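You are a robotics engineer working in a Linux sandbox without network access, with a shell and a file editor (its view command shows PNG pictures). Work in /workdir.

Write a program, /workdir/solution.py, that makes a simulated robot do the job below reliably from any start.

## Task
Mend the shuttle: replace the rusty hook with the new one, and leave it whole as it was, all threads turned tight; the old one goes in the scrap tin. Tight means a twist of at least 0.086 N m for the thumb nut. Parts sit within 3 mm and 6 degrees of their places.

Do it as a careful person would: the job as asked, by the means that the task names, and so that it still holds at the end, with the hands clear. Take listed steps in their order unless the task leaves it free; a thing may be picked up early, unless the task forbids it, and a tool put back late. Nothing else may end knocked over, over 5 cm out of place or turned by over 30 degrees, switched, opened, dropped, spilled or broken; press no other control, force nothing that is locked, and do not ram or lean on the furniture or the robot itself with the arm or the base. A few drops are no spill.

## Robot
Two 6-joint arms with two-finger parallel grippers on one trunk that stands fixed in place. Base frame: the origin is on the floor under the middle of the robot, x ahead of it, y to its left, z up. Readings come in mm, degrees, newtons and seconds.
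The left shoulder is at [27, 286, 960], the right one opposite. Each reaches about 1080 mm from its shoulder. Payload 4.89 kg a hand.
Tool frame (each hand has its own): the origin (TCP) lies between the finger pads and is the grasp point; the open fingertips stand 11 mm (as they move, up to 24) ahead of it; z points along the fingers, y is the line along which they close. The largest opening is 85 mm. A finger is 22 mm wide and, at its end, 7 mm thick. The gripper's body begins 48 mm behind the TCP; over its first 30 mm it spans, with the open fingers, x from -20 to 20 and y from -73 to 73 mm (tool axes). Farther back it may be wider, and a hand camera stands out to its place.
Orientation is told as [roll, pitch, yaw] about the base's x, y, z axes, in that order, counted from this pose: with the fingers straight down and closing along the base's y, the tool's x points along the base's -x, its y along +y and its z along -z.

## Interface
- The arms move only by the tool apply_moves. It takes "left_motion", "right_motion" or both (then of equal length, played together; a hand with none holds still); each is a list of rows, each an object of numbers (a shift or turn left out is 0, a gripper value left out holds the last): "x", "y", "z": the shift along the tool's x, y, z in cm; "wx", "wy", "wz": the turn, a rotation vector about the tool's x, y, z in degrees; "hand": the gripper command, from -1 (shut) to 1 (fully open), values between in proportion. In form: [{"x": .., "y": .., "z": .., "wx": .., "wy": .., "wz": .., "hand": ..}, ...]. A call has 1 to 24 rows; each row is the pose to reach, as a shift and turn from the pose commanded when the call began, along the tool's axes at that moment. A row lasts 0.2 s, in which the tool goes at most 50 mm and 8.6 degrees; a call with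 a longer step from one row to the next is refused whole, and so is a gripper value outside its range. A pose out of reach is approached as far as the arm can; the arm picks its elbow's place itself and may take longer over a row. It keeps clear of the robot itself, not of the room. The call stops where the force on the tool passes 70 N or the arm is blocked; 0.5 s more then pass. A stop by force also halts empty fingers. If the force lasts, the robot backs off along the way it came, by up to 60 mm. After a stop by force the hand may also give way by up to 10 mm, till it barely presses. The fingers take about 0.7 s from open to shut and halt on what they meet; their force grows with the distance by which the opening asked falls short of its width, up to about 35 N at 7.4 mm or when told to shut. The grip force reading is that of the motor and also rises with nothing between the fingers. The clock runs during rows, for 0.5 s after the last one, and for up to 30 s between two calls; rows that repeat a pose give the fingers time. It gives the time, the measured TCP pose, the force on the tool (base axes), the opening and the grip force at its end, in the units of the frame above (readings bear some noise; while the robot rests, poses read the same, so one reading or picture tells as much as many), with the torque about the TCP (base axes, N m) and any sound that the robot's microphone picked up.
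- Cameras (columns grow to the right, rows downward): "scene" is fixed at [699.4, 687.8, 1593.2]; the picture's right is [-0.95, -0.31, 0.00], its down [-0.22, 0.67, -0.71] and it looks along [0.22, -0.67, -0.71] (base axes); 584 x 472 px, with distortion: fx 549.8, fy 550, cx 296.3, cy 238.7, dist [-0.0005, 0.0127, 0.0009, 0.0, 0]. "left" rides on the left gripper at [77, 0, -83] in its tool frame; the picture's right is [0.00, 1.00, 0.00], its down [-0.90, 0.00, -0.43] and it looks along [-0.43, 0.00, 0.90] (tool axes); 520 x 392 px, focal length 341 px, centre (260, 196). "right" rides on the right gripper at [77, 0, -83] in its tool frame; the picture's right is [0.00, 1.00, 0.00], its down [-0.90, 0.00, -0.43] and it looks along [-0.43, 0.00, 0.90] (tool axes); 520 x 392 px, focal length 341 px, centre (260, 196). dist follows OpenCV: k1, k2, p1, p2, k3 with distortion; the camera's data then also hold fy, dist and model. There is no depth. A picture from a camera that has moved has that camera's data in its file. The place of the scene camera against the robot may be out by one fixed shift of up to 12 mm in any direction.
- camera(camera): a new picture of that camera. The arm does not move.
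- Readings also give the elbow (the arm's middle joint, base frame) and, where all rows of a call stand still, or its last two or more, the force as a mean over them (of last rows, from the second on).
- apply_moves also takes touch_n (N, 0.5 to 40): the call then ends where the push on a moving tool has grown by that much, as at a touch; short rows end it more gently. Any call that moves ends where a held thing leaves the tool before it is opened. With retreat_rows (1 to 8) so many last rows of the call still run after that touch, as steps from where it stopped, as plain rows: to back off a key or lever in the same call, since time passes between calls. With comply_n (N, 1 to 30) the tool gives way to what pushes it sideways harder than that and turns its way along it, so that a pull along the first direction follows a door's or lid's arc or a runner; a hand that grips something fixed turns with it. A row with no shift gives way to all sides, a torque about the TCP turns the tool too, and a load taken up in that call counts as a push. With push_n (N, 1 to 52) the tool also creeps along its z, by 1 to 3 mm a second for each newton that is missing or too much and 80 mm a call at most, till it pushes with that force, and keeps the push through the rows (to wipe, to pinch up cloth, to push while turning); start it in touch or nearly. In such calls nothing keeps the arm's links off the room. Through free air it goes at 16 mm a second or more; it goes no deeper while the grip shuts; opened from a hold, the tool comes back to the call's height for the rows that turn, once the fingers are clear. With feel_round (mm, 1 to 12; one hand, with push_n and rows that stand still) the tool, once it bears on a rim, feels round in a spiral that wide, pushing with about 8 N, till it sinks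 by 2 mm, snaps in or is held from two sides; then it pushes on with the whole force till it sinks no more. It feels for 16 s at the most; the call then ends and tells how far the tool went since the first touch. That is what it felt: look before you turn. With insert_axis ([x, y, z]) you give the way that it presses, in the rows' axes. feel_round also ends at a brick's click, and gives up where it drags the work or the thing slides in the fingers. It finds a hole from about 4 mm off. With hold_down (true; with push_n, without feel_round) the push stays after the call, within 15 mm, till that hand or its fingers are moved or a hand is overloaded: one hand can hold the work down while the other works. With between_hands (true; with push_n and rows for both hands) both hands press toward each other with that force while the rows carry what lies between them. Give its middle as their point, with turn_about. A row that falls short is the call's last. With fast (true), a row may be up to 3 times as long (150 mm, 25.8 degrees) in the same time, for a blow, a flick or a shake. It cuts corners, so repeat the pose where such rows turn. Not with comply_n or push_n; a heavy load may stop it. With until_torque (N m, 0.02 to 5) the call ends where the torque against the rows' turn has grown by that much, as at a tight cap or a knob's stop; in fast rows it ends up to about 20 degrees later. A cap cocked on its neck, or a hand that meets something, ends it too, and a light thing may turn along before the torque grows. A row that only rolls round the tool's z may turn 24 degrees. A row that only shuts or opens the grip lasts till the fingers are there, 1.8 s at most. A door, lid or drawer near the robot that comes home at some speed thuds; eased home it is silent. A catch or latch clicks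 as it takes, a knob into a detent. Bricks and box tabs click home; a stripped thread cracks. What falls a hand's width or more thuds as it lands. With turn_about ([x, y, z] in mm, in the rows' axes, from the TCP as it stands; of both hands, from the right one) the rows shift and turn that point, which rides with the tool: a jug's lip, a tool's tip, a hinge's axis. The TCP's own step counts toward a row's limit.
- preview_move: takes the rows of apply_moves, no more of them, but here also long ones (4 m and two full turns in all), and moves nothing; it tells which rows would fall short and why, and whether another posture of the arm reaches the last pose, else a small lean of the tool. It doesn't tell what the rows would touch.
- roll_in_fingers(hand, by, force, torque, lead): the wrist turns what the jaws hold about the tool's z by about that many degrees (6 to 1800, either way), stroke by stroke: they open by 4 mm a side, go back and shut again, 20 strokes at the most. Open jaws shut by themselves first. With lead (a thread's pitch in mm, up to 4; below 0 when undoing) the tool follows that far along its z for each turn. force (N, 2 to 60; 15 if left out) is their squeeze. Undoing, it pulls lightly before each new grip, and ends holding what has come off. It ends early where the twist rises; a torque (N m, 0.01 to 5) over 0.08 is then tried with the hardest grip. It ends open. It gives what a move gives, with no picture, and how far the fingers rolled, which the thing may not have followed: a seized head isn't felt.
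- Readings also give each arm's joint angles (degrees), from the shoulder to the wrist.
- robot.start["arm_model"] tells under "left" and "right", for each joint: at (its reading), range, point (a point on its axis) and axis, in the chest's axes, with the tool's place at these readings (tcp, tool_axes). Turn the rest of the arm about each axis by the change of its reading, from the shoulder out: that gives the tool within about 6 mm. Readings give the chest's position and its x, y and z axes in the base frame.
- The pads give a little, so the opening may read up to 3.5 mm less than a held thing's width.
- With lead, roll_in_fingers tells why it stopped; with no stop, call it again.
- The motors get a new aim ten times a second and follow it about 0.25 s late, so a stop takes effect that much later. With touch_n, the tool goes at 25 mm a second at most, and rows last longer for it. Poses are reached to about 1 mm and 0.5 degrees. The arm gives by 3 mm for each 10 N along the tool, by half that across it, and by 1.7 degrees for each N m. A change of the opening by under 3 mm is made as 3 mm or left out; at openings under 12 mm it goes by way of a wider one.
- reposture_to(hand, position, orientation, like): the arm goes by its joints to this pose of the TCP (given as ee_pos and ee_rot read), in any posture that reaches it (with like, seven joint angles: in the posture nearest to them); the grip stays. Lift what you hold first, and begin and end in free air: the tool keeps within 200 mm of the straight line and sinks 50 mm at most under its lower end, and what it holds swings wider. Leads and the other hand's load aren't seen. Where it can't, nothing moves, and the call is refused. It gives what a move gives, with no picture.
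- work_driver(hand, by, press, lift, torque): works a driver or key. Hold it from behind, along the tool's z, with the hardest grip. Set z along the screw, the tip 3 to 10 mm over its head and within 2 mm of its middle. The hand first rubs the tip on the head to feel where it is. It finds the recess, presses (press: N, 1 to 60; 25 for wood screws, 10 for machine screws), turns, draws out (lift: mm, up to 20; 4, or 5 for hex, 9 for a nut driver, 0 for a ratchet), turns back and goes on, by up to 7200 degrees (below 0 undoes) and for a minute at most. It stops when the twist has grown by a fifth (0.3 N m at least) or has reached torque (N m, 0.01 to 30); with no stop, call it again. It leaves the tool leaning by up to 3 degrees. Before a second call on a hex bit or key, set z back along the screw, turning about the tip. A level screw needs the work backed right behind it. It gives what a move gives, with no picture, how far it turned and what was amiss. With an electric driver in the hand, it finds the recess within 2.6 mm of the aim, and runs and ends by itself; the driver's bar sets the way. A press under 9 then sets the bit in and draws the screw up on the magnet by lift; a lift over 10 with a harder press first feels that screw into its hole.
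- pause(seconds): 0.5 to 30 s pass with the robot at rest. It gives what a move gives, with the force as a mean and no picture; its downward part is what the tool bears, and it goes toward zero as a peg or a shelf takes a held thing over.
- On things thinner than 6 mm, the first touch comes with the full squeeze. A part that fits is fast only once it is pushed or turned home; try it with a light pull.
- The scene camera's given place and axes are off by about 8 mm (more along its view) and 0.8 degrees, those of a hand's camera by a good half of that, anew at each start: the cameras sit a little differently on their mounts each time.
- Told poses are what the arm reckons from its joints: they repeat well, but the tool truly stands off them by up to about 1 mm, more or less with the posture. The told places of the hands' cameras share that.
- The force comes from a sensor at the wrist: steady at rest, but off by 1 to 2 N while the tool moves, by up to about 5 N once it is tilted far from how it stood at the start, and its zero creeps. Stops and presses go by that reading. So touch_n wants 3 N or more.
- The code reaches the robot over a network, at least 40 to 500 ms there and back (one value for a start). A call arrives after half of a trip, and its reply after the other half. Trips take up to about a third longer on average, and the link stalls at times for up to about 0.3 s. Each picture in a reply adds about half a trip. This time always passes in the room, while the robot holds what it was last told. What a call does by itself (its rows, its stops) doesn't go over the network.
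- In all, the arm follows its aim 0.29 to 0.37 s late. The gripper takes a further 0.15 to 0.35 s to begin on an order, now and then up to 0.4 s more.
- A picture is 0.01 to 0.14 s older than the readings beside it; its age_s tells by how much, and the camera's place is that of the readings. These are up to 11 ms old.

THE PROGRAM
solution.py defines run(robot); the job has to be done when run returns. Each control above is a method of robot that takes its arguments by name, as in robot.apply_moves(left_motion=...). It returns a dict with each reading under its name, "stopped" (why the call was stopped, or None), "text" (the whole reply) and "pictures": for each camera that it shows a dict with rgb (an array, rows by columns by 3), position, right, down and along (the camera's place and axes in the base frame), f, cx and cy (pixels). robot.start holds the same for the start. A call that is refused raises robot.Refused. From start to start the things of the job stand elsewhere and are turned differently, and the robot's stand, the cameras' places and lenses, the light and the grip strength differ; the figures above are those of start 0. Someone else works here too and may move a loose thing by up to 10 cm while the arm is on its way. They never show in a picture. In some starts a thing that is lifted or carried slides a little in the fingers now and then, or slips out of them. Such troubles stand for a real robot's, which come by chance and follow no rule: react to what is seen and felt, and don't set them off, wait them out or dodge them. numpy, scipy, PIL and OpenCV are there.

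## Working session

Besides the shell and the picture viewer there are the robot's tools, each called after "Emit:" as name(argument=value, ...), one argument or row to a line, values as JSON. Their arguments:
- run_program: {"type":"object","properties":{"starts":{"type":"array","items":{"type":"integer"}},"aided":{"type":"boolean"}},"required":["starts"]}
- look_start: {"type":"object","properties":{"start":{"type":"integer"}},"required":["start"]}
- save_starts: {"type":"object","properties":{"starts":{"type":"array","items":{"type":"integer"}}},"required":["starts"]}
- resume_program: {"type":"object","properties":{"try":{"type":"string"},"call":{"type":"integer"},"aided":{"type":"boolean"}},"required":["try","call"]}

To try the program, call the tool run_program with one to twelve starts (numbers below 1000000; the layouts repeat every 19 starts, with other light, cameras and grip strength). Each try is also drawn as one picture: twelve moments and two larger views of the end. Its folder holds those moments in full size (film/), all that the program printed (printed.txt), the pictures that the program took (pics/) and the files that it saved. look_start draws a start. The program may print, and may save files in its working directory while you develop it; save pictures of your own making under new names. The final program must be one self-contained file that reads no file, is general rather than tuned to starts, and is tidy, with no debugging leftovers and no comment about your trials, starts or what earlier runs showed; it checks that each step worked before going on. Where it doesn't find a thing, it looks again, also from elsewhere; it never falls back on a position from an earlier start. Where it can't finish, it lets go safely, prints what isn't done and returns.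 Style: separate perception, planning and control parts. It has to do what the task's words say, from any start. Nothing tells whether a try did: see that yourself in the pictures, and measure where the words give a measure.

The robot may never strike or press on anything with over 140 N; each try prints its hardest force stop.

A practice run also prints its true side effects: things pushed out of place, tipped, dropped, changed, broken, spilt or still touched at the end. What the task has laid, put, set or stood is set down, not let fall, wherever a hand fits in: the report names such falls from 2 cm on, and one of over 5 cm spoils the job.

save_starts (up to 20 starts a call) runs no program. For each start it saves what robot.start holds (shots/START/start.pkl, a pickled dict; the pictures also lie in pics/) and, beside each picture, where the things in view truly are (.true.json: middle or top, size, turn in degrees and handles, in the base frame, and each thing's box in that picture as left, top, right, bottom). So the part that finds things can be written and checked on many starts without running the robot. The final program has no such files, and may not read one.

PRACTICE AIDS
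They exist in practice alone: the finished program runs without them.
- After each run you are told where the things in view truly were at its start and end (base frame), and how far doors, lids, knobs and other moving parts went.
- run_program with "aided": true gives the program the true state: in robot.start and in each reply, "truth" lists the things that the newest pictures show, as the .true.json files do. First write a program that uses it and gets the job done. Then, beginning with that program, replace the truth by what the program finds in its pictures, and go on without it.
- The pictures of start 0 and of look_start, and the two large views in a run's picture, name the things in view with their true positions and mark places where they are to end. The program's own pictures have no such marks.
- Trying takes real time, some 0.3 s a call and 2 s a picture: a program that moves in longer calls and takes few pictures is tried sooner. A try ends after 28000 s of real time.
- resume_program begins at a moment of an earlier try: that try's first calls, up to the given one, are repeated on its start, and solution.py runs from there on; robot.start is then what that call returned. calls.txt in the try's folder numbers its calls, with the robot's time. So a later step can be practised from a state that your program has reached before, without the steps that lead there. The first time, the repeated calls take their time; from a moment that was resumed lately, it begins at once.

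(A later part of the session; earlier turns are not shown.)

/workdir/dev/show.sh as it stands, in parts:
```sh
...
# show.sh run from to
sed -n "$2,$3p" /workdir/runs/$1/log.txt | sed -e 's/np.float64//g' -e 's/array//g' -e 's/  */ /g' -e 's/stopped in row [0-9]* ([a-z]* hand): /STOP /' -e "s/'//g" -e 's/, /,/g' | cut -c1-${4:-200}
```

```bash
cd /workdir; f(){ sed -n "$2,$3p" runs/025_start$1/log.txt | sed -e 's/np.float64//g' -e 's/array//g' -e 's/  */ /g' -e 's/stopped in row [0-9]* ([a-z]* hand): /STOP /' | cut -c1-190; }; f 134 731 782; echo; f 141 922 958
```

```text
>> LANDED bobbin case (([-152., 157., 9.]), 180) found True [541.6 104.9 746.6] y25.4 t180 views 89 90
 plan_grasp bobbin case ('right', ([539.3, 109.7, 767.1]), ([ -0., 22., 115.]), 37.0) (0.5s)
 c536 1778 r [541.9, 111.6, 910.8] [0.1, -0.1, 0.4] w85.2 F[-0.5, 0.2, 1.0] T-0.03 
 c537 1782 r [539.4, 110.1, 909.9] [0.3, 22.2, 115.5] w85.2 F[2.2, 1.2, 1.2] T-0.15 
 c538 1784 r [539.3, 110.1, 909.9] [0.3, 22.2, 115.4] w36.9 F[1.8, 1.2, 1.5] T-0.14 
 c539 1789 r [539.7, 110.0, 802.0] [-0.1, 21.9, 115.2] w36.9 F[1.4, 1.1, 1.5] T-0.09 {'touch_n': 6} 
 v091 approach c540
 confirm bobbin case [541.8 104.8 746.6] y39.2 t180 sc 0.61 | true [542.0, 105.0, 748.0] y160 t180 (0.1s)
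 plan_grasp bobbin case ('right', ([538.4, 108.9, 767.1]), ([ -0., 22., 129.]), 37.0) (0.7s)
 c541 1792 r [538.2, 108.7, 802.4] [0.1, 21.8, 129.2] w36.9 F[1.9, 1.1, 1.8] T-0.12 {'touch_n': 6} 
 v092 approach c542
 confirm bobbin case [541.6 104.5 746.6] y37.8 t180 sc 0.61 | true [542.0, 105.0, 748.0] y160 t180 (0.1s)
 c543 1795 r [538.8, 109.2, 766.9] [-0.3, 22.0, 128.0] w36.9 F[1.8, 1.1, 2.0] T-0.11 {'touch_n': 5} 
 c544 1796 r [538.8, 109.2, 767.0] [-0.3, 21.9, 128.0] w24.8 F[1.8, 1.3, 1.9] T-0.12 
 c545 1799 r [538.6, 108.8, 800.7] [-0.3, 21.9, 128.0] w24.8 F[1.7, 1.5, 1.0] T-0.14 {'touch_n': 40} 
 c546 1804 r [541.2, 100.9, 799.5] [-0.2, -47.6, 90.5] w24.8 F[-1.3, 0.4, -1.0] T-0.13 
 v093 carry c547
 measure_hold bobbin case [-2.6 0. 20.8] -> [-3. 0. 20.7] world [541.1 118.2 787.7] y53.1 t110 | true [541.0, 118.0, 788.0] y103 t111 (0.1s)
 c548 1810 r [543.6, 123.8, 800.0] [-0.3, 21.9, 65.7] w24.8 F[0.9, 0.0, 0.5] T-0.07 
 v094 carry c549
 measure_hold bobbin case [-3. 0. 20.7] -> [-3. -0. 20.8] world [541.7 119.2 779.6] y-6.7 t180 | true [541.0, 119.0, 780.0] y98 t179 (0.2s)
 c550 1815 r [544.0, 113.2, 783.9] [11.2, -7.6, 68.2] w24.8 F[-0.9, -0.1, 0.6] T-0.04 {'touch_n': 4} 
 c551 1820 r [544.5, 105.0, 769.5] [20.6, -32.3, 70.8] w24.8 F[-2.0, -0.1, -0.6] T-0.20 {'touch_n': 4} 
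 c552 1821 r [544.2, 104.8, 770.4] [20.5, -32.4, 70.8] w36.3 F[-2.5, 0.1, 1.9] T-0.17 
 c553 1823 r [544.0, 105.0, 804.1] [20.5, -32.3, 70.8] w36.3 F[-1.6, -0.3, -1.2] T-0.15 
 c554 1824 r [544.1, 104.9, 806.3] [20.5, -32.3, 70.8] w36.3 F[-1.5, -0.3, -1.3] T-0.16 
 v095 set_down c555
 confirm bobbin case None sc None | true [541.0, 131.0, 748.0] y108 t180 (0.2s)
!! Mishap ("it doesn't stand where it was put",)
 c556 1825 r [544.1, 104.9, 806.2] [20.5, -32.3, 70.8] w44.3 F[-2.1, -0.6, -1.1] T-0.21 
 c557 1827 r [543.7, 104.8, 913.5] [20.5, -32.4, 70.8] w44.3 F[-1.9, -0.5, -1.0] T-0.19 
 c558 1830 r [541.9, 118.4, 913.3] [-0.2, -0.3, 90.1] w44.3 F[0.0, -0.2, 0.4] T-0.01 
 c559 1832 r [541.9, 118.4, 913.4] [-0.2, -0.3, 90.1] w85.2 F[-0.4, 0.2, 0.9] T0.00 
 c560 1836 r [540.8, 118.3, 826.1] [0.1, 0.3, 90.6] w85.2 F[-0.4, 0.5, 1.2] T0.00 {'touch_n': 6} 
 v096 inspect c561
 leads bobbin case [540.9 130.8 746.6] y25.9 t180 0.62; [541.1 129.6 746.6] y111.7 t0 0.59 | true [541.0, 131.0, 748.0] y108 t180 (7.0s)
 c562 1845 r [540.7, 118.1, 908.2] [0.1, 0.3, 90.6] w85.2 F[0.2, 0.7, 0.5] T-0.03 
 c563 1848 r [541.1, 118.2, 907.6] [0.1, 0.1, 0.3] w85.2 F[-0.3, 0.4, 0.4] T-0.03 
 c564 1853 r [541.7, 118.2, 827.0] [0.1, 0.1, 0.3] w85.2 F[0.0, 0.5, 1.3] T-0.01 {'touch_n': 6} 
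 v097 inspect c565
 leads bobbin case [541.1 130.4 746.6] y42.5 t180 0.67; [541.7 130.6 746.6] y-155.7 t0 0.60 | true [541.0, 131.0, 748.0] y108 t180 (1.4s)
 locate bobbin case [541. 130.5 746.6] y44.0 t180 0.64 (0.9s)
 plan_grasp bobbin case ('right', ([537.3, 134.4, 767.1]), ([ -0., -22., -46.]), 37.0) (0.8s)
 c566 1858 r [541.2, 118.4, 909.6] [0.1, 0.1, 0.3] w85.2 F[-0.4, 0.8, 0.2] T-0.02 
 c567 1860 r [537.8, 133.8, 910.7] [0.1, -22.1, -46.1] w85.2 F[1.7, 1.0, 1.0] T-0.12 
 c568 1862 r [537.8, 133.9, 910.8] [0.1, -22.1, -46.1] w37.2 F[1.7, 0.9, 1.1] T-0.11 
 c569 1867 r [536.7, 134.4, 801.9] [0.1, -22.1, -46.1] w37.2 F[2.1, 1.4, 1.7] T-0.13 {'touch_n': 6} 
 v098 approach c570
 confirm bobbin case [541. 130.4 746.6] y38.6 t180 sc 0.51 | true [541.0, 131.0, 748.0] y108 t180 (0.1s)
 c571 1869 r [537.7, 134.4, 802.2] [0.1, -22.1, -51.0] w37.2 F[2.1, 1.2, 1.6] T-0.14 {'touch_n': 6} 
 c572 1872 r [537.8, 134.8, 767.1] [0.1, -22.1, -51.5] w37.2 F[1.5, 1.3, 1.6] T-0.11 {'touch_n': 5} 
 c573 1873 r [537.9, 134.8, 767.2] [-0.5, -22.0, -51.8] w24.5 F[1.3, 1.3, 1.3] T-0.10 

>> LANDED bobbin case (([ -6., 153., 8.]), 180) found True [788.6 103.3 747.5] y-96.4 t180 views 129 130
 plan_grasp bobbin case ('left', ([799.6, 102. , 767.7]), ([-0., 15., -6.]), 37.0) (0.3s)
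 c671 2327 r [794.5, 64.7, 908.8] [0.5, -0.2, -0.1] w85.1 F[-0.4, 0.0, -1.0] T-0.02 
 c672 2331 r [499.5, -378.5, 1092.6] [-0.1, 0.1, -0.1] w85.1 F[-0.6, 0.1, -0.7] T-0.02 
 c673 2333 r [500.0, -380.5, 1089.9] [-0.2, 0.2, -0.1] w85.1 F[-0.5, 0.1, -0.5] T0.00 {'touch_n': 6} 
 c674 2336 l [800.3, 102.3, 911.1] [-0.3, 15.0, -6.2] w85.1 F[0.5, 0.9, -0.1] T0.04 
 c675 2338 l [800.6, 102.0, 912.0] [-0.3, 14.9, -6.2] w36.7 F[0.3, 1.2, 0.6] T0.04 
 c676 2344 l [799.6, 102.3, 802.9] [-0.3, 15.0, -6.7] w36.7 F[0.9, 0.8, 0.5] T0.03 {'touch_n': 6} 
 v131 approach c677
 confirm bobbin case [788.6 103.3 747.5] y-101.7 t180 sc 0.59 | true [789.0, 103.0, 748.0] y-170 t180 (0.1s)
 c678 2346 l [799.9, 101.1, 802.6] [0.2, 15.0, -11.8] w36.7 F[0.7, 0.7, 0.8] T0.01 {'touch_n': 6} 
 c679 2349 l [799.2, 100.9, 768.1] [0.2, 15.1, -11.3] w36.7 F[0.6, 1.7, 0.9] T0.07 {'touch_n': 5} 
 c680 2351 l [799.2, 100.9, 768.4] [0.2, 15.1, -11.3] w24.4 F[0.6, 1.7, 1.1] T0.06 
 c681 2354 l [799.1, 100.9, 804.0] [0.2, 15.0, -11.3] w24.4 F[0.3, 1.0, -0.8] T0.02 {'touch_n': 40} 
 c682 2360 l [700.6, 103.3, 804.3] [0.1, -29.3, 52.2] w24.4 F[1.2, -1.6, 1.3] T0.10 
 c683 2363 l [642.2, 104.7, 805.0] [0.4, -55.0, 89.4] w24.4 F[0.0, -1.1, 1.0] T-0.03 
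 v132 carry c684
 measure_hold bobbin case [ 5.2 0. 22.7] -> [ 4.7 0.1 22.5] world [642.2 120.5 788.2] y20.3 t110 | true [642.0, 120.0, 788.0] y-84 t110 (0.1s)
 c685 2368 l [643.5, 130.3, 804.0] [0.0, 15.3, 82.2] w24.4 F[1.0, 0.3, 0.0] T-0.05 
 v133 carry c686
 measure_hold bobbin case [ 4.7 0.1 22.5] -> [ 4.7 -0. 22.7] world [642.1 119.9 783.4] y-19.8 t180 | true [642.0, 120.0, 783.0] y-77 t179 (0.1s)
 c687 2374 l [640.4, 130.6, 768.1] [0.2, 15.2, 99.4] w24.4 F[1.0, 1.1, 0.5] T-0.05 {'touch_n': 4} 
 c688 2375 l [640.3, 130.5, 768.2] [0.2, 15.2, 99.9] w36.4 F[1.0, 1.5, 0.3] T-0.05 
 c689 2377 l [640.2, 130.6, 802.9] [0.2, 15.2, 99.9] w36.4 F[1.1, 0.5, -0.8] T-0.06 
 v134 set_down c690
 confirm bobbin case [642.3 119.9 747.5] y-10.1 t180 sc 0.63 | true [642.0, 120.0, 748.0] y-59 t180 (0.2s)
 plan_grasp bobbin case ('right', ([643.3, 125.2, 768. ]), ([ 0., -22., -100.]), 37.0) (0.6s)
 c691 2381 l [639.5, 129.9, 911.0] [0.2, 15.2, 99.9] w36.4 F[0.9, 0.2, -0.6] T-0.06 
 c692 2385 l [499.5, 378.6, 1090.9] [0.4, -0.1, 0.1] w36.4 F[0.6, 0.3, -0.2] T-0.02 
 c693 2387 l [499.5, 378.6, 1091.0] [0.3, -0.2, 0.1] w84.8 F[0.9, 0.5, -0.1] T-0.03 
 c694 2389 l [501.0, 380.7, 1090.0] [0.1, 0.2, 0.1] w84.8 F[0.7, 0.0, 0.9] T-0.02 {'touch_n': 6} 
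 c695 2393 r [643.2, 124.7, 910.8] [-0.1, -22.0, -99.8] w85.1 F[-0.1, -0.3, -1.1] T0.00 
 c696 2395 r [643.3, 124.6, 910.9] [-0.1, -22.0, -99.8] w37.2 F[0.0, -0.1, -1.2] T0.00 
 c697 2400 r [643.7, 125.4, 803.3] [-0.1, -22.0, -100.3] w37.2 F[-0.3, 0.0, -0.6] T0.04 {'touch_n': 6} 
 v135 approach c698
 confirm bobbin case [641.6 119.7 747.5] y1.7 t180 sc 0.64 | true [642.0, 120.0, 748.0] y-59 t180 (0.1s)
 c699 2404 r [641.4, 125.5, 803.2] [0.1, -22.0, -88.2] w37.2 F[-0.1, 0.2, -1.3] T0.00 {'touch_n': 6} 
```

```bash
cd /workdir && f(){ sed -n "$2,$3p" runs/025_start$1/log.txt | sed -e 's/np.float64//g' -e 's/array//g' -e 's/  */ /g' -e 's/stopped in row [0-9]* ([a-z]* hand): /STOP /' | cut -c1-190; }; f 138 670 730; echo ...; f 138 915 956
```

```text
>> LANDED inner thumb nut (([-29., 115., 5.]), 180) found True [765. -34. 746.6] y0.8 t0 views 90 91
 plan_grasp inner thumb nut ('right', ([765. , -34. , 765.6]), ([ -0., 0., -67.]), 29.8) (0.7s)
 c486 1838 r [793.1, -34.3, 910.2] [-0.2, -0.2, 1.0] w84.8 F[0.4, -0.3, -0.4] T-0.01 
 c487 1841 r [764.9, -34.8, 910.0] [0.1, 0.1, -66.9] w84.8 F[0.4, -0.2, -0.8] T0.01 
 c488 1842 r [764.9, -34.8, 909.9] [0.1, 0.1, -66.9] w29.5 F[0.8, -0.2, -0.5] T0.01 
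 c489 1848 r [764.8, -33.5, 800.7] [0.1, 0.1, -66.9] w29.5 F[0.1, -0.3, -0.6] T0.01 {'touch_n': 6} 
 v092 approach c490
 confirm inner thumb nut [765. -34.9 746.6] y0.8 t0 sc 0.79 | true [764.0, -35.0, 746.0] y-180 t180 (0.0s)
 c491 1851 r [764.7, -34.8, 765.3] [0.0, 0.1, -66.4] w29.5 F[-0.1, -0.6, 0.2] T0.01 {'touch_n': 5} 
 c492 1852 r [764.9, -34.8, 765.7] [-0.4, -0.1, -66.4] w16.7 F[0.4, -0.1, 0.9] T0.01 
 c493 1858 r [764.3, -34.9, 851.5] [-0.5, -0.1, -66.4] w16.7 F[-0.3, -0.1, -1.3] T0.00 {'touch_n': 15} 
 c494 1861 r [765.1, -34.7, 895.9] [0.0, 0.1, -66.4] w16.7 F[0.3, -0.4, -0.8] T-0.01 {'touch_n': 15} 
 c495 1867 r [789.3, -155.2, 895.5] [-0.4, -0.1, 39.5] w16.7 F[0.6, -0.2, -0.5] T0.00 
 c496 1869 r [795.4, -187.9, 895.3] [0.1, 0.1, 68.6] w16.4 F[-0.1, 0.3, -0.6] T0.01 
 v093 carry c497
 measure_hold inner thumb nut [-0.2 0. 18.7] -> [-0.2 -0. 18.7] world [ 795.5 -187.7 876.6] y136.1 t0 | true [795.0, -189.0, 876.0] y-44 t179 (0.0s)
 c498 1871 r [795.5, -187.9, 884.8] [0.1, 0.1, 68.5] w16.4 F[0.2, -0.2, -0.1] T0.03 {'touch_n': 5} 
 sink to [ 795.6 -187.8 877.8] y68.6 t180
 c499 1874 r [795.3, -187.7, 872.5] [0.2, 0.0, 68.6] w16.4 F[-0.4, -0.2, 4.3] T0.02 {'push_n': 5, 'comply_n': 2} 
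 sunk False [-0.3 0.1 -5.3]
 c500 1877 r [795.5, -187.5, 888.9] [0.1, 0.1, 68.5] w16.4 F[0.6, -0.1, -1.1] T0.00 {'touch_n': 15} 
 c501 1878 r [795.5, -187.7, 891.6] [0.5, -0.1, 69.0] w16.4 F[0.2, -0.4, -1.1] T-0.01 {'touch_n': 15} 
 v094 carry c502
 measure_hold inner thumb nut [-0.2 -0. 18.7] -> [-0.2 -0. 18.6] world [ 795.5 -187.4 873. ] y136.5 t1 | true [795.0, -188.0, 873.0] y-44 t179 (0.0s)
 c503 1880 r [795.9, -187.9, 884.8] [0.0, 0.1, 68.5] w16.4 F[0.3, 0.1, -0.2] T0.03 {'touch_n': 5} 
 sink to [ 795.7 -187.8 877.8] y68.6 t180
 c504 1883 r [795.6, -187.9, 872.6] [0.0, -0.6, 68.6] w16.4 F[-2.3, -0.7, 5.6] T0.06 {'push_n': 5, 'comply_n': 2} 
 sunk False [-0.1 -0.1 -5.2]
!! Mishap ("it doesn't go into its seat",)
 c505 1886 r [795.5, -187.7, 893.0] [-0.1, -0.5, 68.5] w16.4 F[0.5, -0.4, -1.0] T0.00 {'touch_n': 15} 
 c506 1887 r [795.7, -187.6, 894.6] [-0.1, -0.5, 68.5] w16.4 F[0.4, -0.3, -0.9] T0.00 {'touch_n': 15} 
 c507 1890 r [792.4, -35.2, 895.8] [0.2, -0.1, 91.3] w0.0 F[-0.1, -0.2, -0.1] T0.02 ['heard: thud', 'STOP the held thing left the tool; the commanded pose is now the measured ']
 c508 1892 r [792.4, -35.2, 895.8] [0.2, -0.1, 91.3] w0.0 F[0.4, -0.4, -0.2] T0.02 {'seconds': 1.5} 
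!! Mishap ("it isn't between the fingers",)
 c509 1894 r [792.4, -35.2, 895.8] [0.2, -0.1, 91.3] w85.1 F[-0.1, -0.5, -0.3] T0.02 
 c510 1898 r [792.4, -35.2, 826.2] [0.2, -0.1, 91.3] w85.1 F[0.2, -0.7, -0.1] T0.01 {'touch_n': 6} 
 v095 inspect c511
 leads inner thumb nut [867.1 -37. 750.1] y89.9 t90 0.59; [867.3 -37.8 746.6] y158.8 t0 0.40 | true [795.0, -112.0, 853.0] y60 t0 (2.4s)
 c512 1903 r [792.4, -35.0, 910.2] [0.2, -0.1, 91.3] w85.1 F[0.2, -0.1, -0.6] T0.00 
 c513 1906 r [791.9, -35.1, 909.8] [-0.3, -0.1, 0.7] w85.1 F[0.1, 0.0, -0.3] T0.03 
 c514 1909 r [792.3, -34.8, 872.4] [0.4, -0.1, 1.3] w85.1 F[0.4, -0.4, -0.1] T0.02 {'touch_n': 6} 
 v096 inspect c515
 leads inner thumb nut [867.3 -36.4 750.1] y88.9 t90 0.64; [870.2 -36.4 746.6] y158.8 t0 0.49 | true [795.0, -112.0, 853.0] y60 t0 (0.8s)
 locate inner thumb nut [867.1 -36.9 750.1] y86.8 t90 0.59 (4.3s)
 c516 1916 r [792.3, -34.6, 909.6] [0.4, -0.1, 1.3] w85.1 F[0.1, 0.0, -1.0] T0.00 
 c517 1920 r [792.9, -34.9, 910.4] [-0.1, -0.2, -88.9] w85.1 F[0.3, -0.1, -0.3] T0.00 
 c518 1924 r [792.6, -35.4, 826.0] [-0.1, -0.2, -88.8] w85.1 F[0.5, -0.3, -0.1] T0.01 {'touch_n': 6} 
 v097 inspect c519
 leads inner thumb nut [866.8 -36.9 750.1] y89.7 t90 0.59; [868.5 -36.8 746.6] y158.8 t0 0.40 | true [867.0, -38.0, 748.0] y-4 t90 (0.2s)
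 locate inner thumb nut [867. -36.9 750.1] y88.7 t90 0.58 (6.0s)
 c520 1933 r [791.4, -35.4, 910.1] [0.0, -0.2, -88.8] w85.1 F[0.2, -0.2, -0.5] T0.01 
 c521 1938 r [795.0, -144.5, 909.6] [0.1, -0.3, 83.4] w85.1 F[0.7, 0.0, -0.3] T0.02 
 c522 1940 r [795.5, -149.7, 910.5] [-0.4, 0.2, 91.1] w85.1 F[0.4, 0.5, -0.8] T0.01 
 c523 1942 r [795.5, -149.6, 910.4] [-0.4, 0.2, 91.1] w70.0 F[0.5, 0.4, -0.7] T0.00 
 c524 1943 r [795.0, -150.5, 901.9] [0.4, 0.2, 91.1] w70.0 F[-0.1, 0.3, -0.1] T0.03 {'touch_n': 6} 
 v098 look_at_shuttle c525
 track_machine [ 795.2 -149.9 741.1] y1.1 t0[([864.0, -290.0, 807.0], -90.0)] (0.2s)
 plan_grasp inner thumb nut ('right', ([864.5, -36.9, 769.4]), ([ 0., -8., -1.]), 29.8) (1.1s)
 c526 1946 r [794.8, -150.3, 912.0] [0.3, 0.2, 91.1] w70.0 F[0.6, 0.0, -0.6] T0.02 
 c527 1950 r [864.9, -36.5, 911.8] [0.2, -7.9, -0.6] w70.0 F[0.7, 0.1, -0.7] T0.01 
 c528 1952 r [864.9, -36.6, 911.7] [0.2, -7.9, -0.6] w30.1 F[0.7, 0.2, -0.7] T0.01 
...
 v122 look_at_shuttle c669
 track_machine [ 795.1 -149.8 741.1] y1.1 t0[([864.0, -290.0, 807.0], -90.0)] (0.2s)
 plan_grasp inner thumb nut ('right', ([639.9, -62. , 765.6]), ([-0., -0., 91.]), 29.8) (0.9s)
 c670 2264 r [795.1, -149.2, 909.7] [-0.1, -0.2, 91.0] w70.4 F[0.4, 0.0, -0.5] T-0.01 
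 c671 2266 r [639.9, -61.8, 910.3] [0.1, 0.1, 91.0] w70.4 F[0.4, 0.1, -1.0] T0.00 
 c672 2267 r [640.1, -61.9, 910.3] [0.1, 0.1, 91.0] w30.4 F[0.4, 0.1, -0.4] T-0.01 
 c673 2273 r [639.8, -62.4, 799.7] [0.2, 0.1, 91.0] w30.4 F[0.1, 0.5, -0.3] T0.02 {'touch_n': 6} 
 v123 approach c674
 confirm inner thumb nut [640. -62. 746.6] y-111.4 t0 sc 0.85 | true [640.0, -63.0, 746.0] y2 t180 (0.0s)
 c675 2276 r [640.3, -61.7, 766.1] [-0.2, -0.2, 91.0] w30.4 F[0.3, -0.1, -0.4] T0.01 {'touch_n': 5} 
 c676 2278 r [640.3, -61.7, 766.0] [-0.2, -0.2, 91.0] w18.0 F[0.1, 0.0, -0.3] T0.01 
 c677 2280 r [640.0, -61.8, 793.8] [-0.2, -0.2, 91.0] w18.0 F[0.1, 0.3, -1.1] T-0.01 {'touch_n': 15} 
 c678 2283 r [793.1, -34.6, 794.5] [-0.5, 0.1, 68.8] w18.0 F[0.2, 0.2, -0.6] T0.01 
 c679 2285 r [793.8, -35.1, 896.1] [0.5, -0.1, 68.9] w17.6 F[0.3, 0.2, -0.5] T-0.01 
 c680 2288 r [795.2, -187.2, 897.0] [-0.1, 0.0, 68.4] w17.6 F[0.1, 0.9, -1.1] T0.01 
 v124 carry c681
 measure_hold inner thumb nut [ 0.4 0. 19.5] -> [ 0.3 -0. 19.4] world [ 795.1 -187.5 877.6] y-134.1 t0 | true [795.0, -189.0, 877.0] y-10 t180 (0.0s)
 c682 2290 r [795.8, -187.5, 884.6] [-0.1, 0.0, 68.4] w17.6 F[0.3, 0.1, -0.2] T0.02 {'touch_n': 5} 
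 sink to [ 796. -187.5 878.5] y68.6 t180
 c683 2294 r [795.7, -187.3, 872.9] [-0.1, 0.0, 68.4] w17.6 F[-1.5, -0.2, 5.8] T0.02 {'push_n': 5, 'comply_n': 2} 
 sunk False [-0.3 0.2 -5.6]
 c684 2296 r [795.5, -187.4, 889.2] [-0.1, 0.0, 68.4] w16.7 F[0.4, 0.4, -1.2] T0.00 {'touch_n': 15} 
 c685 2297 r [796.2, -186.7, 892.1] [-0.1, 0.0, 68.4] w16.7 F[0.1, 0.0, -0.9] T0.00 {'touch_n': 15} 
 v125 carry c686
 measure_hold inner thumb nut [ 0.3 -0. 19.4] -> [ 0.3 0. 19.4] world [ 796.1 -187. 872.7] y-134.1 t0 | true [796.0, -188.0, 872.0] y-2 t180 (0.0s)
 c687 2299 r [796.5, -188.0, 885.3] [-0.1, 0.0, 68.9] w16.7 F[-0.1, 0.1, 0.0] T0.04 {'touch_n': 5} 
 sink to [ 796. -187.5 878.5] y68.6 t180
 c688 2302 r [796.6, -188.0, 882.8] [-0.1, 0.0, 68.9] w16.7 F[-0.3, -0.1, 4.0] T0.04 {'push_n': 5, 'comply_n': 2} 
 c689 2306 r [796.7, -188.0, 882.8] [-0.1, 0.0, 68.9] w16.7 F[-0.3, -0.3, 4.6] T0.04 {'push_n': 5, 'comply_n': 2} 
 c690 2310 r [795.3, -186.9, 872.8] [-0.2, 0.0, 68.9] w16.7 F[0.7, 0.0, 0.9] T0.03 {'push_n': 8, 'feel_round': 3} ['the right tool went since the first touch: [-1.2, 1.0, -10.0]', 'STOP it s
 c691 2314 r [795.3, -186.9, 872.8] [-0.2, 0.0, 68.8] w16.7 F[-0.5, -0.3, 4.3] T0.03 {'push_n': 5, 'comply_n': 2} 
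 sunk True [-0.7 0.6 -5.7]
 c692 2379 r [794.3, -188.0, 873.0] [-0.2, 0.1, -141.1] w25.6 F[0.1, 0.0, -0.5] T0.00 {'force': 20, 'by': 1800, 'lead': 0.8, 'torque': 0.12} ['fingers rolled: 1110.0', 'strokes: 7']
 c693 2440 r [795.8, -187.4, 872.9] [-0.5, 0.8, -141.6] w25.6 F[0.1, 0.4, -0.6] T0.01 {'force': 20, 'by': 1800, 'lead': 0.8, 'torque': 0.12} ['fingers rolled: 900.0', 'strokes: 6']
 c694 2501 r [794.3, -188.0, 873.1] [-0.2, 1.1, -142.0] w25.6 F[0.7, 0.3, -0.7] T0.01 {'force': 20, 'by': 1800, 'lead': 0.8, 'torque': 0.12} ['fingers rolled: 900.0', 'strokes: 6']
 c695 2564 r [794.8, -188.3, 873.0] [0.1, 0.4, -142.9] w25.6 F[0.4, -0.1, -0.6] T0.02 {'force': 20, 'by': 1800, 'lead': 0.8, 'torque': 0.12} ['fingers rolled: 900.0', 'strokes: 6']
 c696 2626 r [794.0, -187.8, 872.9] [-0.1, 0.5, -143.4] w25.6 F[0.6, -0.4, -0.3] T0.02 {'force': 20, 'by': 1800, 'lead': 0.8, 'torque': 0.12} ['fingers rolled: 900.0', 'strokes: 6']
 c697 2688 r [795.1, -187.8, 873.4] [0.2, 0.1, -144.0] w25.6 F[-0.1, 0.1, -0.5] T0.00 {'force': 20, 'by': 1800, 'lead': 0.8, 'torque': 0.12} ['fingers rolled: 900.0', 'strokes: 6']
!! Mishap ("it doesn't turn tight",)
 c698 2690 r [795.1, -187.8, 873.4] [0.2, 0.1, -144.0] w33.7 F[0.1, 0.0, -0.5] T0.00 
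!! Failure ("the inner thumb nut couldn't be put in its place",)
>> LOST inner thumb nut the inner thumb nut couldn't be put in its place
```

```bash
cd /workdir; wc -l src/*; cat src/a_geometry.py src/b_shapes.py
```

```text
  252 src/a_geometry.py
  176 src/b_shapes.py
  222 src/c_perception.py
  271 src/d_bench.py
  346 src/e_planning.py
  549 src/f_control.py
 1816 total
"""Replace the rusty hook in a sewing machine's shuttle.

The shuttle is taken apart (cover, bobbin case, bobbin, two thumb nuts, race
ring), the old hook goes into the scrap tin, and the shuttle is rebuilt round
the new hook.  The file has five parts: geometry, the shapes of the things,
perception, planning and control.  Lengths are in mm, angles in degrees.
"""
import contextlib
import functools
import itertools
import re
from dataclasses import dataclass, field, replace

import cv2
import numpy as np
from scipy.ndimage import gaussian_filter1d, uniform_filter1d
from scipy.spatial.transform import Rotation

# =============================================================================
# Geometry
# =============================================================================
UP = np.array([0.0, 0.0, 1.0])


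def turn(x=0.0, y=0.0, z=0.0):
    """The rotation about the fixed x, y and z axes, in that order."""
    return Rotation.from_euler("xyz", [x, y, z], degrees=True).as_matrix()


def wrap(angle, period=360.0):
    return (angle + period / 2) % period - period / 2


def unit(vectors):
    return vectors / (np.linalg.norm(vectors, axis=-1, keepdims=True) + 1e-12)


def grid(*axes):
    """All combinations of the values on the axes, one a row."""
    return np.stack(np.meshgrid(*axes, indexing="ij"), -1).reshape(-1, len(axes)).astype(float)


def span(half, step):
    """Evenly spaced values from -half to half that include 0."""
    count = int(round(half / step))
    return np.arange(-count, count + 1) * float(step)


class Pose:
    """A rigid placement.  Calling it carries points into the outer frame."""

    def __init__(self, p=(0, 0, 0), R=np.eye(3)):
        self.p = np.array(p, float)
        self.R = np.array(R, float)

    def __call__(self, points):
        return np.asarray(points, float) @ self.R.T + self.p

    def __mul__(self, other):
        return Pose(self(other.p), self.R @ other.R)

    def inverse(self):
        return Pose(-self.p @ self.R, self.R.T)

    def shifted(self, offset):
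        return Pose(self.p + offset, self.R)

    def turned(self, yaw):
        return Pose(self.p, turn(z=yaw) @ self.R)

    @property
    def yaw(self):
        return np.degrees(np.arctan2(-self.R[0, 1], self.R[1, 1]))

    @property
    def tilt(self):
        return np.degrees(np.arccos(np.clip(self.R[2, 2], -1, 1)))

    def gap(self, other):
        """The distance and the angle to another pose."""
        return np.linalg.norm(self.p - other.p), np.degrees(Rotation.from_matrix(self.R.T @ other.R).magnitude())


class Prism:
    """A convex outline (anticlockwise) drawn out from one height to another."""

    def __init__(self, outline, bottom, top, rounding=0.0):
        self.outline, self.top, self.rounding = np.array(outline, float), top, rounding
        along = unit(np.roll(self.outline, -1, 0) - self.outline)
        sides = np.c_[along[:, 1], -along[:, 0], np.zeros(len(along))]
        self.normals = np.vstack([sides, UP, -UP])
        self.offsets = np.r_[(sides[:, :2] * self.outline).sum(1), top, -bottom]
        self.corners = np.vstack([np.c_[self.outline, np.full(len(along), z)] for z in (bottom, top)])

    def hides(self, points, eye, skin):
        """Which points the prism, less a skin all round, hides from the eye."""
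        depth = self.offsets - skin - 0.3 * self.rounding - points @ self.normals.T
        rate = (eye - points) @ self.normals.T
        reach = depth / np.where(np.abs(rate) < 1e-9, 1e-9, rate)
        enter = np.where(rate <= -1e-9, reach, 0).max(1, initial=0)
        leave = np.where(rate > -1e-9, reach, 1).min(1, initial=1)
        return enter < leave

    def faces(self, step):
        """Points all over the top and the bottom."""
        points = self.surface(step)
        inside = (points @ self.normals.T - self.offsets).max(1) < 1e-6
        return np.vstack([points[inside], self.corners])

    def surface(self, step):
        """Points all over the prism, taken as its bounding box."""
        low, high = self.corners.min(0), self.corners.max(0)
        points = grid(*[np.linspace(a, b, int(np.ceil((b - a) / step)) + 1) for a, b in zip(low, high)])
        return points[((points == low) | (points == high)).any(1)]


def block(x, y, z, rounding=0.0):
    (x0, x1), (y0, y1) = sorted(x), sorted(y)
    return Prism([(x0, y0), (x1, y0), (x1, y1), (x0, y1)], *z, rounding)


def envelope(points):
    """The upright prism round some points."""
    outline = cv2.convexHull(np.round(points[:, :2] * 4).astype(np.int32))[:, 0] / 4
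    return Prism(outline, points[:, 2].min(), points[:, 2].max())


def around(radius, count, z=0.0, y=0.0, phase=0.0):
    """Points on a level circle."""
    angle = np.arange(count) * 2 * np.pi / count + phase
    return np.c_[radius * np.cos(angle), y + radius * np.sin(angle), np.full(count, z)]


class Shape:
    """What a thing looks like: its solids, its edges and its coloured spots."""

    def __init__(self, skin=0.3):
        self.solids, self.circles, self.rims, self.rods, self.spots = [], [], [], [], {}
        self.skin = skin

    def circle(self, radius, z, y=0.0):
        self.circles.append((radius, z, y))
        return self

    def line(self, start, end, radius=0.0):
        """A straight edge; with a radius, the two flanks of a round rod."""
        self.rods.append((np.array(start, float), np.array(end, float), radius))
        return self

    def loop(self, x, y, z, radius=0.0):
        """A level rectangle of straight edges."""
        corners = [(x[0], y[0], z), (x[1], y[0], z), (x[1], y[1], z), (x[0], y[1], z)]
        for start, end in zip(corners, corners[1:] + corners[:1]):
            self.line(start, end, radius)
        return self

    def solid(self, prism):
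        self.solids.append(prism)
        return self

    def cylinder(self, radius, z, y=0.0, bevel=0.0):
        self.solid(Prism(around(radius, 24, y=y)[:, :2], *z))
        self.circle(radius, z[0], y).circle(radius - bevel, z[1], y)
        if bevel:
            self.rims.append((radius, z[1] - bevel / 2, y))     # shows where the bevelled top faces away
        return self.line((0, y, z[0]), (0, y, z[1]), radius)

    def box(self, x, y, z, rounding=0.0):
        self.solid(block(x, y, z, rounding))
        x, y, z = [(a + rounding, b - rounding) for a, b in (x, y, z)]
        for corner in itertools.product(x, y):
            self.line((*corner, z[0]), (*corner, z[1]), rounding)
        return self.loop(x, y, z[0], rounding).loop(x, y, z[1], rounding)

    def paint(self, material, *points):
        """Spots on the surface, each with a second point 1 mm over it."""
        points = np.vstack(points)
        outside = np.array([(points @ solid.normals.T - solid.offsets).max(1) for solid in self.solids])
        solids = [self.solids[index] for index in np.abs(outside).argmin(0)]
        normals = [solid.normals[np.argmax(solid.normals @ p - solid.offsets)] for p, solid in zip(points, solids)]
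        self.spots[material] = np.stack([points, points + normals], 1)
        return self

    @property
    def corners(self):
        return np.vstack([solid.corners for solid in self.solids])

    def hides(self, points, eye):
        hidden = np.zeros(len(points), bool)
        for solid in self.solids:
            hidden |= solid.hides(points, eye, self.skin)
        return hidden

    def edges(self, eye, step):
        """Short pieces (two points each) along the edges that face the eye."""
        pieces = []
        for radius, z, y in self.circles + [rim for rim in self.rims if eye[2] < rim[1]]:
            count = max(10, int(2 * np.pi * radius / step))
            pieces.append(np.stack([around(radius, count, z, y), around(radius, count, z, y, 0.01)], 1))
        for start, end, radius in self.rods:
            count = max(2, int(np.linalg.norm(end - start) / step))
            points = start + (end - start) * np.linspace(0, 1, count + 2)[1:-1, None]
            way = unit(end - start)
            flank = radius * unit(np.cross(way, eye - start))
            for side in (flank, -flank) if radius else (flank,):
                pieces.append(np.stack([points + side, points + side + 0.1 * way], 1))
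        pieces = np.concatenate(pieces)
        return pieces[~self.hides(pieces[:, 0], eye)]


class Group:
    """Several (shape, pose) pairs that are seen as one shape."""

    def __init__(self, members):
        self.members, self.spots = members, {}
        for shape, pose in members:
            for material, points in shape.spots.items():
                self.spots[material] = np.vstack([self.spots.get(material, np.zeros((0, 2, 3))), pose(points)])

    def hides(self, points, eye):
        hidden = np.zeros(len(points), bool)
        for shape, pose in self.members:
            back = pose.inverse()
            hidden[~hidden] = shape.hides(back(points[~hidden]), back(eye))
        return hidden

    def edges(self, eye, step):
        pieces = np.concatenate([pose(shape.edges(pose.inverse()(eye), step)) for shape, pose in self.members])
        return pieces[~self.hides(pieces[:, 0], eye)]


class Terrain:
    """How high things stand over each place on a table."""

    def __init__(self, level, prisms):
        self.level, self.prisms = level, prisms

    def height(self, points, margin=0.0):
        """The top of whatever comes within the margin of each point, seen from above."""
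        flat, height = points[:, :2], np.full(len(points), self.level)
        low, high = flat.min(0) - margin, flat.max(0) + margin
        for prism in self.prisms:
            if (prism.outline.max(0) > low).all() and (prism.outline.min(0) < high).all():
                near = (flat @ prism.normals[:-2, :2].T - prism.offsets[:-2]).max(1) < margin
                height[near] = np.maximum(height[near], prism.top)
        return height

    def overlap(self, points, margin=0.0):
        """How far the points have to rise to be over everything."""
        return (self.height(points, margin) - points[:, 2]).max()


# =============================================================================
# The shapes of the things
# =============================================================================
@dataclass
class Face:
    """A way in which a part can lie, and how it is gripped then."""

    R: np.ndarray       # the part's turn from upright
    width: float        # between the flats by which it is gripped
    flats: list         # the yaws of the tool that meet them
    depth: float        # how far down from its top the fingertips go
    basin: float        # how far it may be tipped and yet settle this way


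@dataclass
class Kind:
    """A sort of loose part.  Its frame lies in its middle, with z up its axis."""

    shape: Shape
    faces: list                 # the upright one first
    symmetry: float = 0.0       # the turn after which it looks the same; 0 if round
    reversible: bool = False    # whether either end may be up
    drum: bool = False          # whether it can roll on its side

    def points(self):
        """Points on its top and bottom."""
        return np.vstack([solid.faces(4.0) for solid in self.shape.solids])

    @property
    def width(self):
        return self.faces[0].width

    @property
    def height(self):
        return 2 * self.under(UPRIGHT)

    def under(self, R):
        """How far it reaches below its middle when it is turned like that."""
        return -(self.shape.corners @ R[2]).min()

    def alike(self, pose):
        """The pose, and the same with the other end up if that comes to the same."""
        return [pose, pose * Pose(R=turn(y=180))] if self.reversible else [pose]


UPRIGHT, ON_SIDE, ON_FLANK, INVERTED = turn(), turn(x=90), turn(y=90), turn(x=180)


def drum_faces(width, height, flats, depth):
    """A short drum stands, or lies on its side, where it is taken across or by its ends."""
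    return [Face(UPRIGHT, width, flats, depth, 30), Face(ON_SIDE, width, (90, 270), width - 2, 15),
            Face(ON_SIDE, height, (0, 180), width - 2, 0)]


def hook_kind(material):
    shape = Shape().cylinder(20.0, (-7.5, -3.5)).cylinder(12.0, (-3.5, 7.5), bevel=0.6)
    shape.circle(2.9, 7.5).circle(2.9, -7.5)
    shape.paint(material, around(7.5, 12, 7.5), around(16, 12, -3.5), around(8, 8, -7.5), around(15, 12, -7.5))
    return Kind(shape, [Face(UPRIGHT, 22.8, range(18, 360, 36), 9.0, 30),
                        Face(INVERTED, 39.0, range(0, 360, 30), 12.0, 0)])


def ring_kind():
    shape = Shape().cylinder(25.0, (-4, 4)).box((-9, 9), (-47, 47), (-4, 4))
    shape.rods = [rod for rod in shape.rods if rod[0][1] != -rod[1][1] or not rod[0][1]]
    for z in (-4, 4):
        shape.circle(13.0, z).circle(2.9, z, -38).circle(2.9, z, 38)
        for x, side in itertools.product((-9, 9), (-1, 1)):
            shape.line((x, 24 * side, z), (x, 47 * side, z))
    ears = grid((-5.5, 5.5), (-43, -30, 30, 43), (-4, 4))
    shape.paint("black", around(19, 12, 4), around(19, 12, -4), ears)
    flats = grid((90, 270), (-33.75, -11.25, 11.25, 33.75)).sum(1)
    return Kind(shape, [Face(UPRIGHT, 49.0, flats, 7.0, 20)], 180, reversible=True)


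def nut_kind():
    shape = Shape().cylinder(9.0, (-5.5, 6), bevel=0.95).circle(2.7, 6).circle(2.7, -6)
    shape.paint("brass", around(6, 10, 6), around(6, 10, -6), around(9, 16))
    return Kind(shape, drum_faces(16.8, 12, np.arange(22.5, 360, 45), 10.5), reversible=True, drum=True)


def bobbin_kind():
    shape = Shape().cylinder(10.1, (-6, 6)).circle(2.85, 6).circle(2.85, -6)
    shape.paint("steel", around(6.5, 10, 6), around(6.5, 10, -6)).paint("red", around(10, 16))
    return Kind(shape, drum_faces(18.6, 12, np.arange(22.5, 360, 45), 10.5), reversible=True, drum=True)


def case_kind():
    shape = Shape().cylinder(12.5, (-7.5, 7.5), bevel=1.0).circle(11.0, -7.5).loop((-3, 3), (-9, 9), 7.8)
    shape.paint("steel", around(9.5, 12, 7.5), around(4, 4, 7.5), around(12.5, 16))
    faces = [*drum_faces(24.0, 15, range(15, 360, 30), 12.0), Face(INVERTED, 24.0, range(0, 360, 30), 13.0, 0)]
    return Kind(shape, faces, 180, drum=True)


def cover_kind():
    shape = Shape().box((-29, 29), (-52, 52), (-20, 20), 2.0).loop((-26, 26), (-49, 49), -20)
    for y in (-12, -6, 0, 6, 12):
        shape.line((-16, y, 20), (16, y, 20))
    shape.paint("blue", grid((-22, 22), span(44, 22), (-20, 20)), grid((-29, 29), span(40, 20), (0,)),
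                grid(span(20, 20), (-52, 52), (0,)))
    faces = [Face(R, 58.0, (90, 270), 30.0, basin) for R, basin in ((UPRIGHT, 30), (ON_SIDE, 10), (INVERTED, 0))]
    return Kind(shape, [*faces, Face(ON_FLANK, 40.0, (90, 270), 30.0, 0)], 180)


def tin_kind():
    shape = Shape().solid(block((-39, 39), (-51.5, 51.5), (-11, -7)))
    for side in (-1, 1):
        shape.solid(block((38.5 * side, 39.5 * side), (-52, 52), (-11, 11)))
        shape.solid(block((-39.5, 39.5), (51 * side, 52 * side), (-11, 11)))
        for x, y, z in ((41.8, 54.3, 10.5), (39.5, 52.0, -10.0)):
            shape.line((x * side, -46, z), (x * side, 46, z)).line((-34, y * side, z), (34, y * side, z))
    shape.paint("red", grid(span(30, 15), span(42, 14), (-7,)), grid((-37, 37), span(42, 14), (5,)))
    return Kind(shape, [Face(UPRIGHT, 85.0, (), 0.0, 0)], 180)


def machine_shape():
    """The sewing machine, which lies on its side.  Its frame lies on the table
    under the shuttle's pin, with y along the free arm and x toward the head."""
    shape = Shape(skin=0.5)
    shape.box((-72, -56), (-320, 60), (0, 110), 5).box((-33, 33), (-205, 56), (26, 90), 2)
    shape.box((88, 209), (-39, 51), (2, 110), 10).box((136, 203), (-205, -25), (13, 110), 10)
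    shape.box((-56, 211), (-320, -202), (0, 115), 9)
    shape.solid(block((30, 200), (-340, -245), (0, 134))).solid(block((33, 88), (-8, 12), (45, 68)))
    shape.paint("blue", grid((-64,), span(180, 20) - 130, (110,)), grid((-72,), span(180, 20) - 130, (60,)))
    return shape


def race_shape():
    """The fixed race with its pin and two studs, in the machine's frame."""
    shape = Shape().cylinder(23.5, (90, 99)).circle(20.5, 99).cylinder(2.5, (99, 120.0))
    shape.circles.remove((2.5, 99, 0.0))
    for side in (-1, 1):
        shape.solid(block((-9, 9), (20 * side, 46.5 * side), (90, 99))).cylinder(2.4, (99, 116.3), 38 * side)
        for z in (90, 99):
            shape.line((-9, 46.5 * side, z), (9, 46.5 * side, z))
            for x in (-9, 9):
                shape.line((x, 22 * side, z), (x, 46.5 * side, z))
    return shape


def fingertip(opening):
    """How far the fingertips stand ahead of the tool point."""
    return np.interp(opening, (0, 12, 25, 38, 50, 58, 70, 85), (23.7, 23.9, 23.6, 22.6, 20.9, 19.2, 16, 11))


def pad_shape(opening):
    """The edges of the finger pads that the hand's camera sees, in the tool frame."""
    shape, tip = Shape(), fingertip(opening)
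    for side in (-1, 1):
        inner, rubber, outer = side * (opening / 2 + np.array([0, 1.58, 6.63]))
        root = tip - 37.1
        shape.line((10.96, inner, tip), (-10.96, inner, tip)).line((-10.96, inner, tip), (-10.96, inner, root))
        shape.line((10.96, outer, tip - 3), (10.96, outer, root)).line((10.96, rubber, tip - 3), (10.96, rubber, root))
        shape.line((10.96, rubber, root), (10.96, outer, root))
    return shape


def finger_shape(opening):
    """The fingers with their links, in the tool frame."""
    shape, tip, half = Shape(skin=-0.5), fingertip(opening), opening / 2
    for side in (-1, 1):
        shape.solid(block((-11, 11), (side * half, side * (half + 7.5)), (tip - 38, tip)))
        shape.solid(block((-11, 11), (side * half, side * (half + 14)), (tip - 60, tip - 14)))
        shape.solid(block((-18, 18), (side * half, side * max(64, half + 31)), (-70, tip - 40)))
    return shape


HAND_BODY = (block((-20, 20), (-66, 66), (-85, -45)), block((-55, 97), (-28, 28), (-118, -78)),
             block((-45, 45), (-45, 45), (-200, -92)))
CAMERA_MOUNT = Pose((77, 0, -83), turn(y=-25.5) @ turn(z=90))
MACHINE, RACE = machine_shape(), race_shape()
TIN_FLOOR = 4.0
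BEAK_END, BEAK_LENGTH = 60, 131     # a hook's beak is a ribbed arc on its flange that ends at this angle
```

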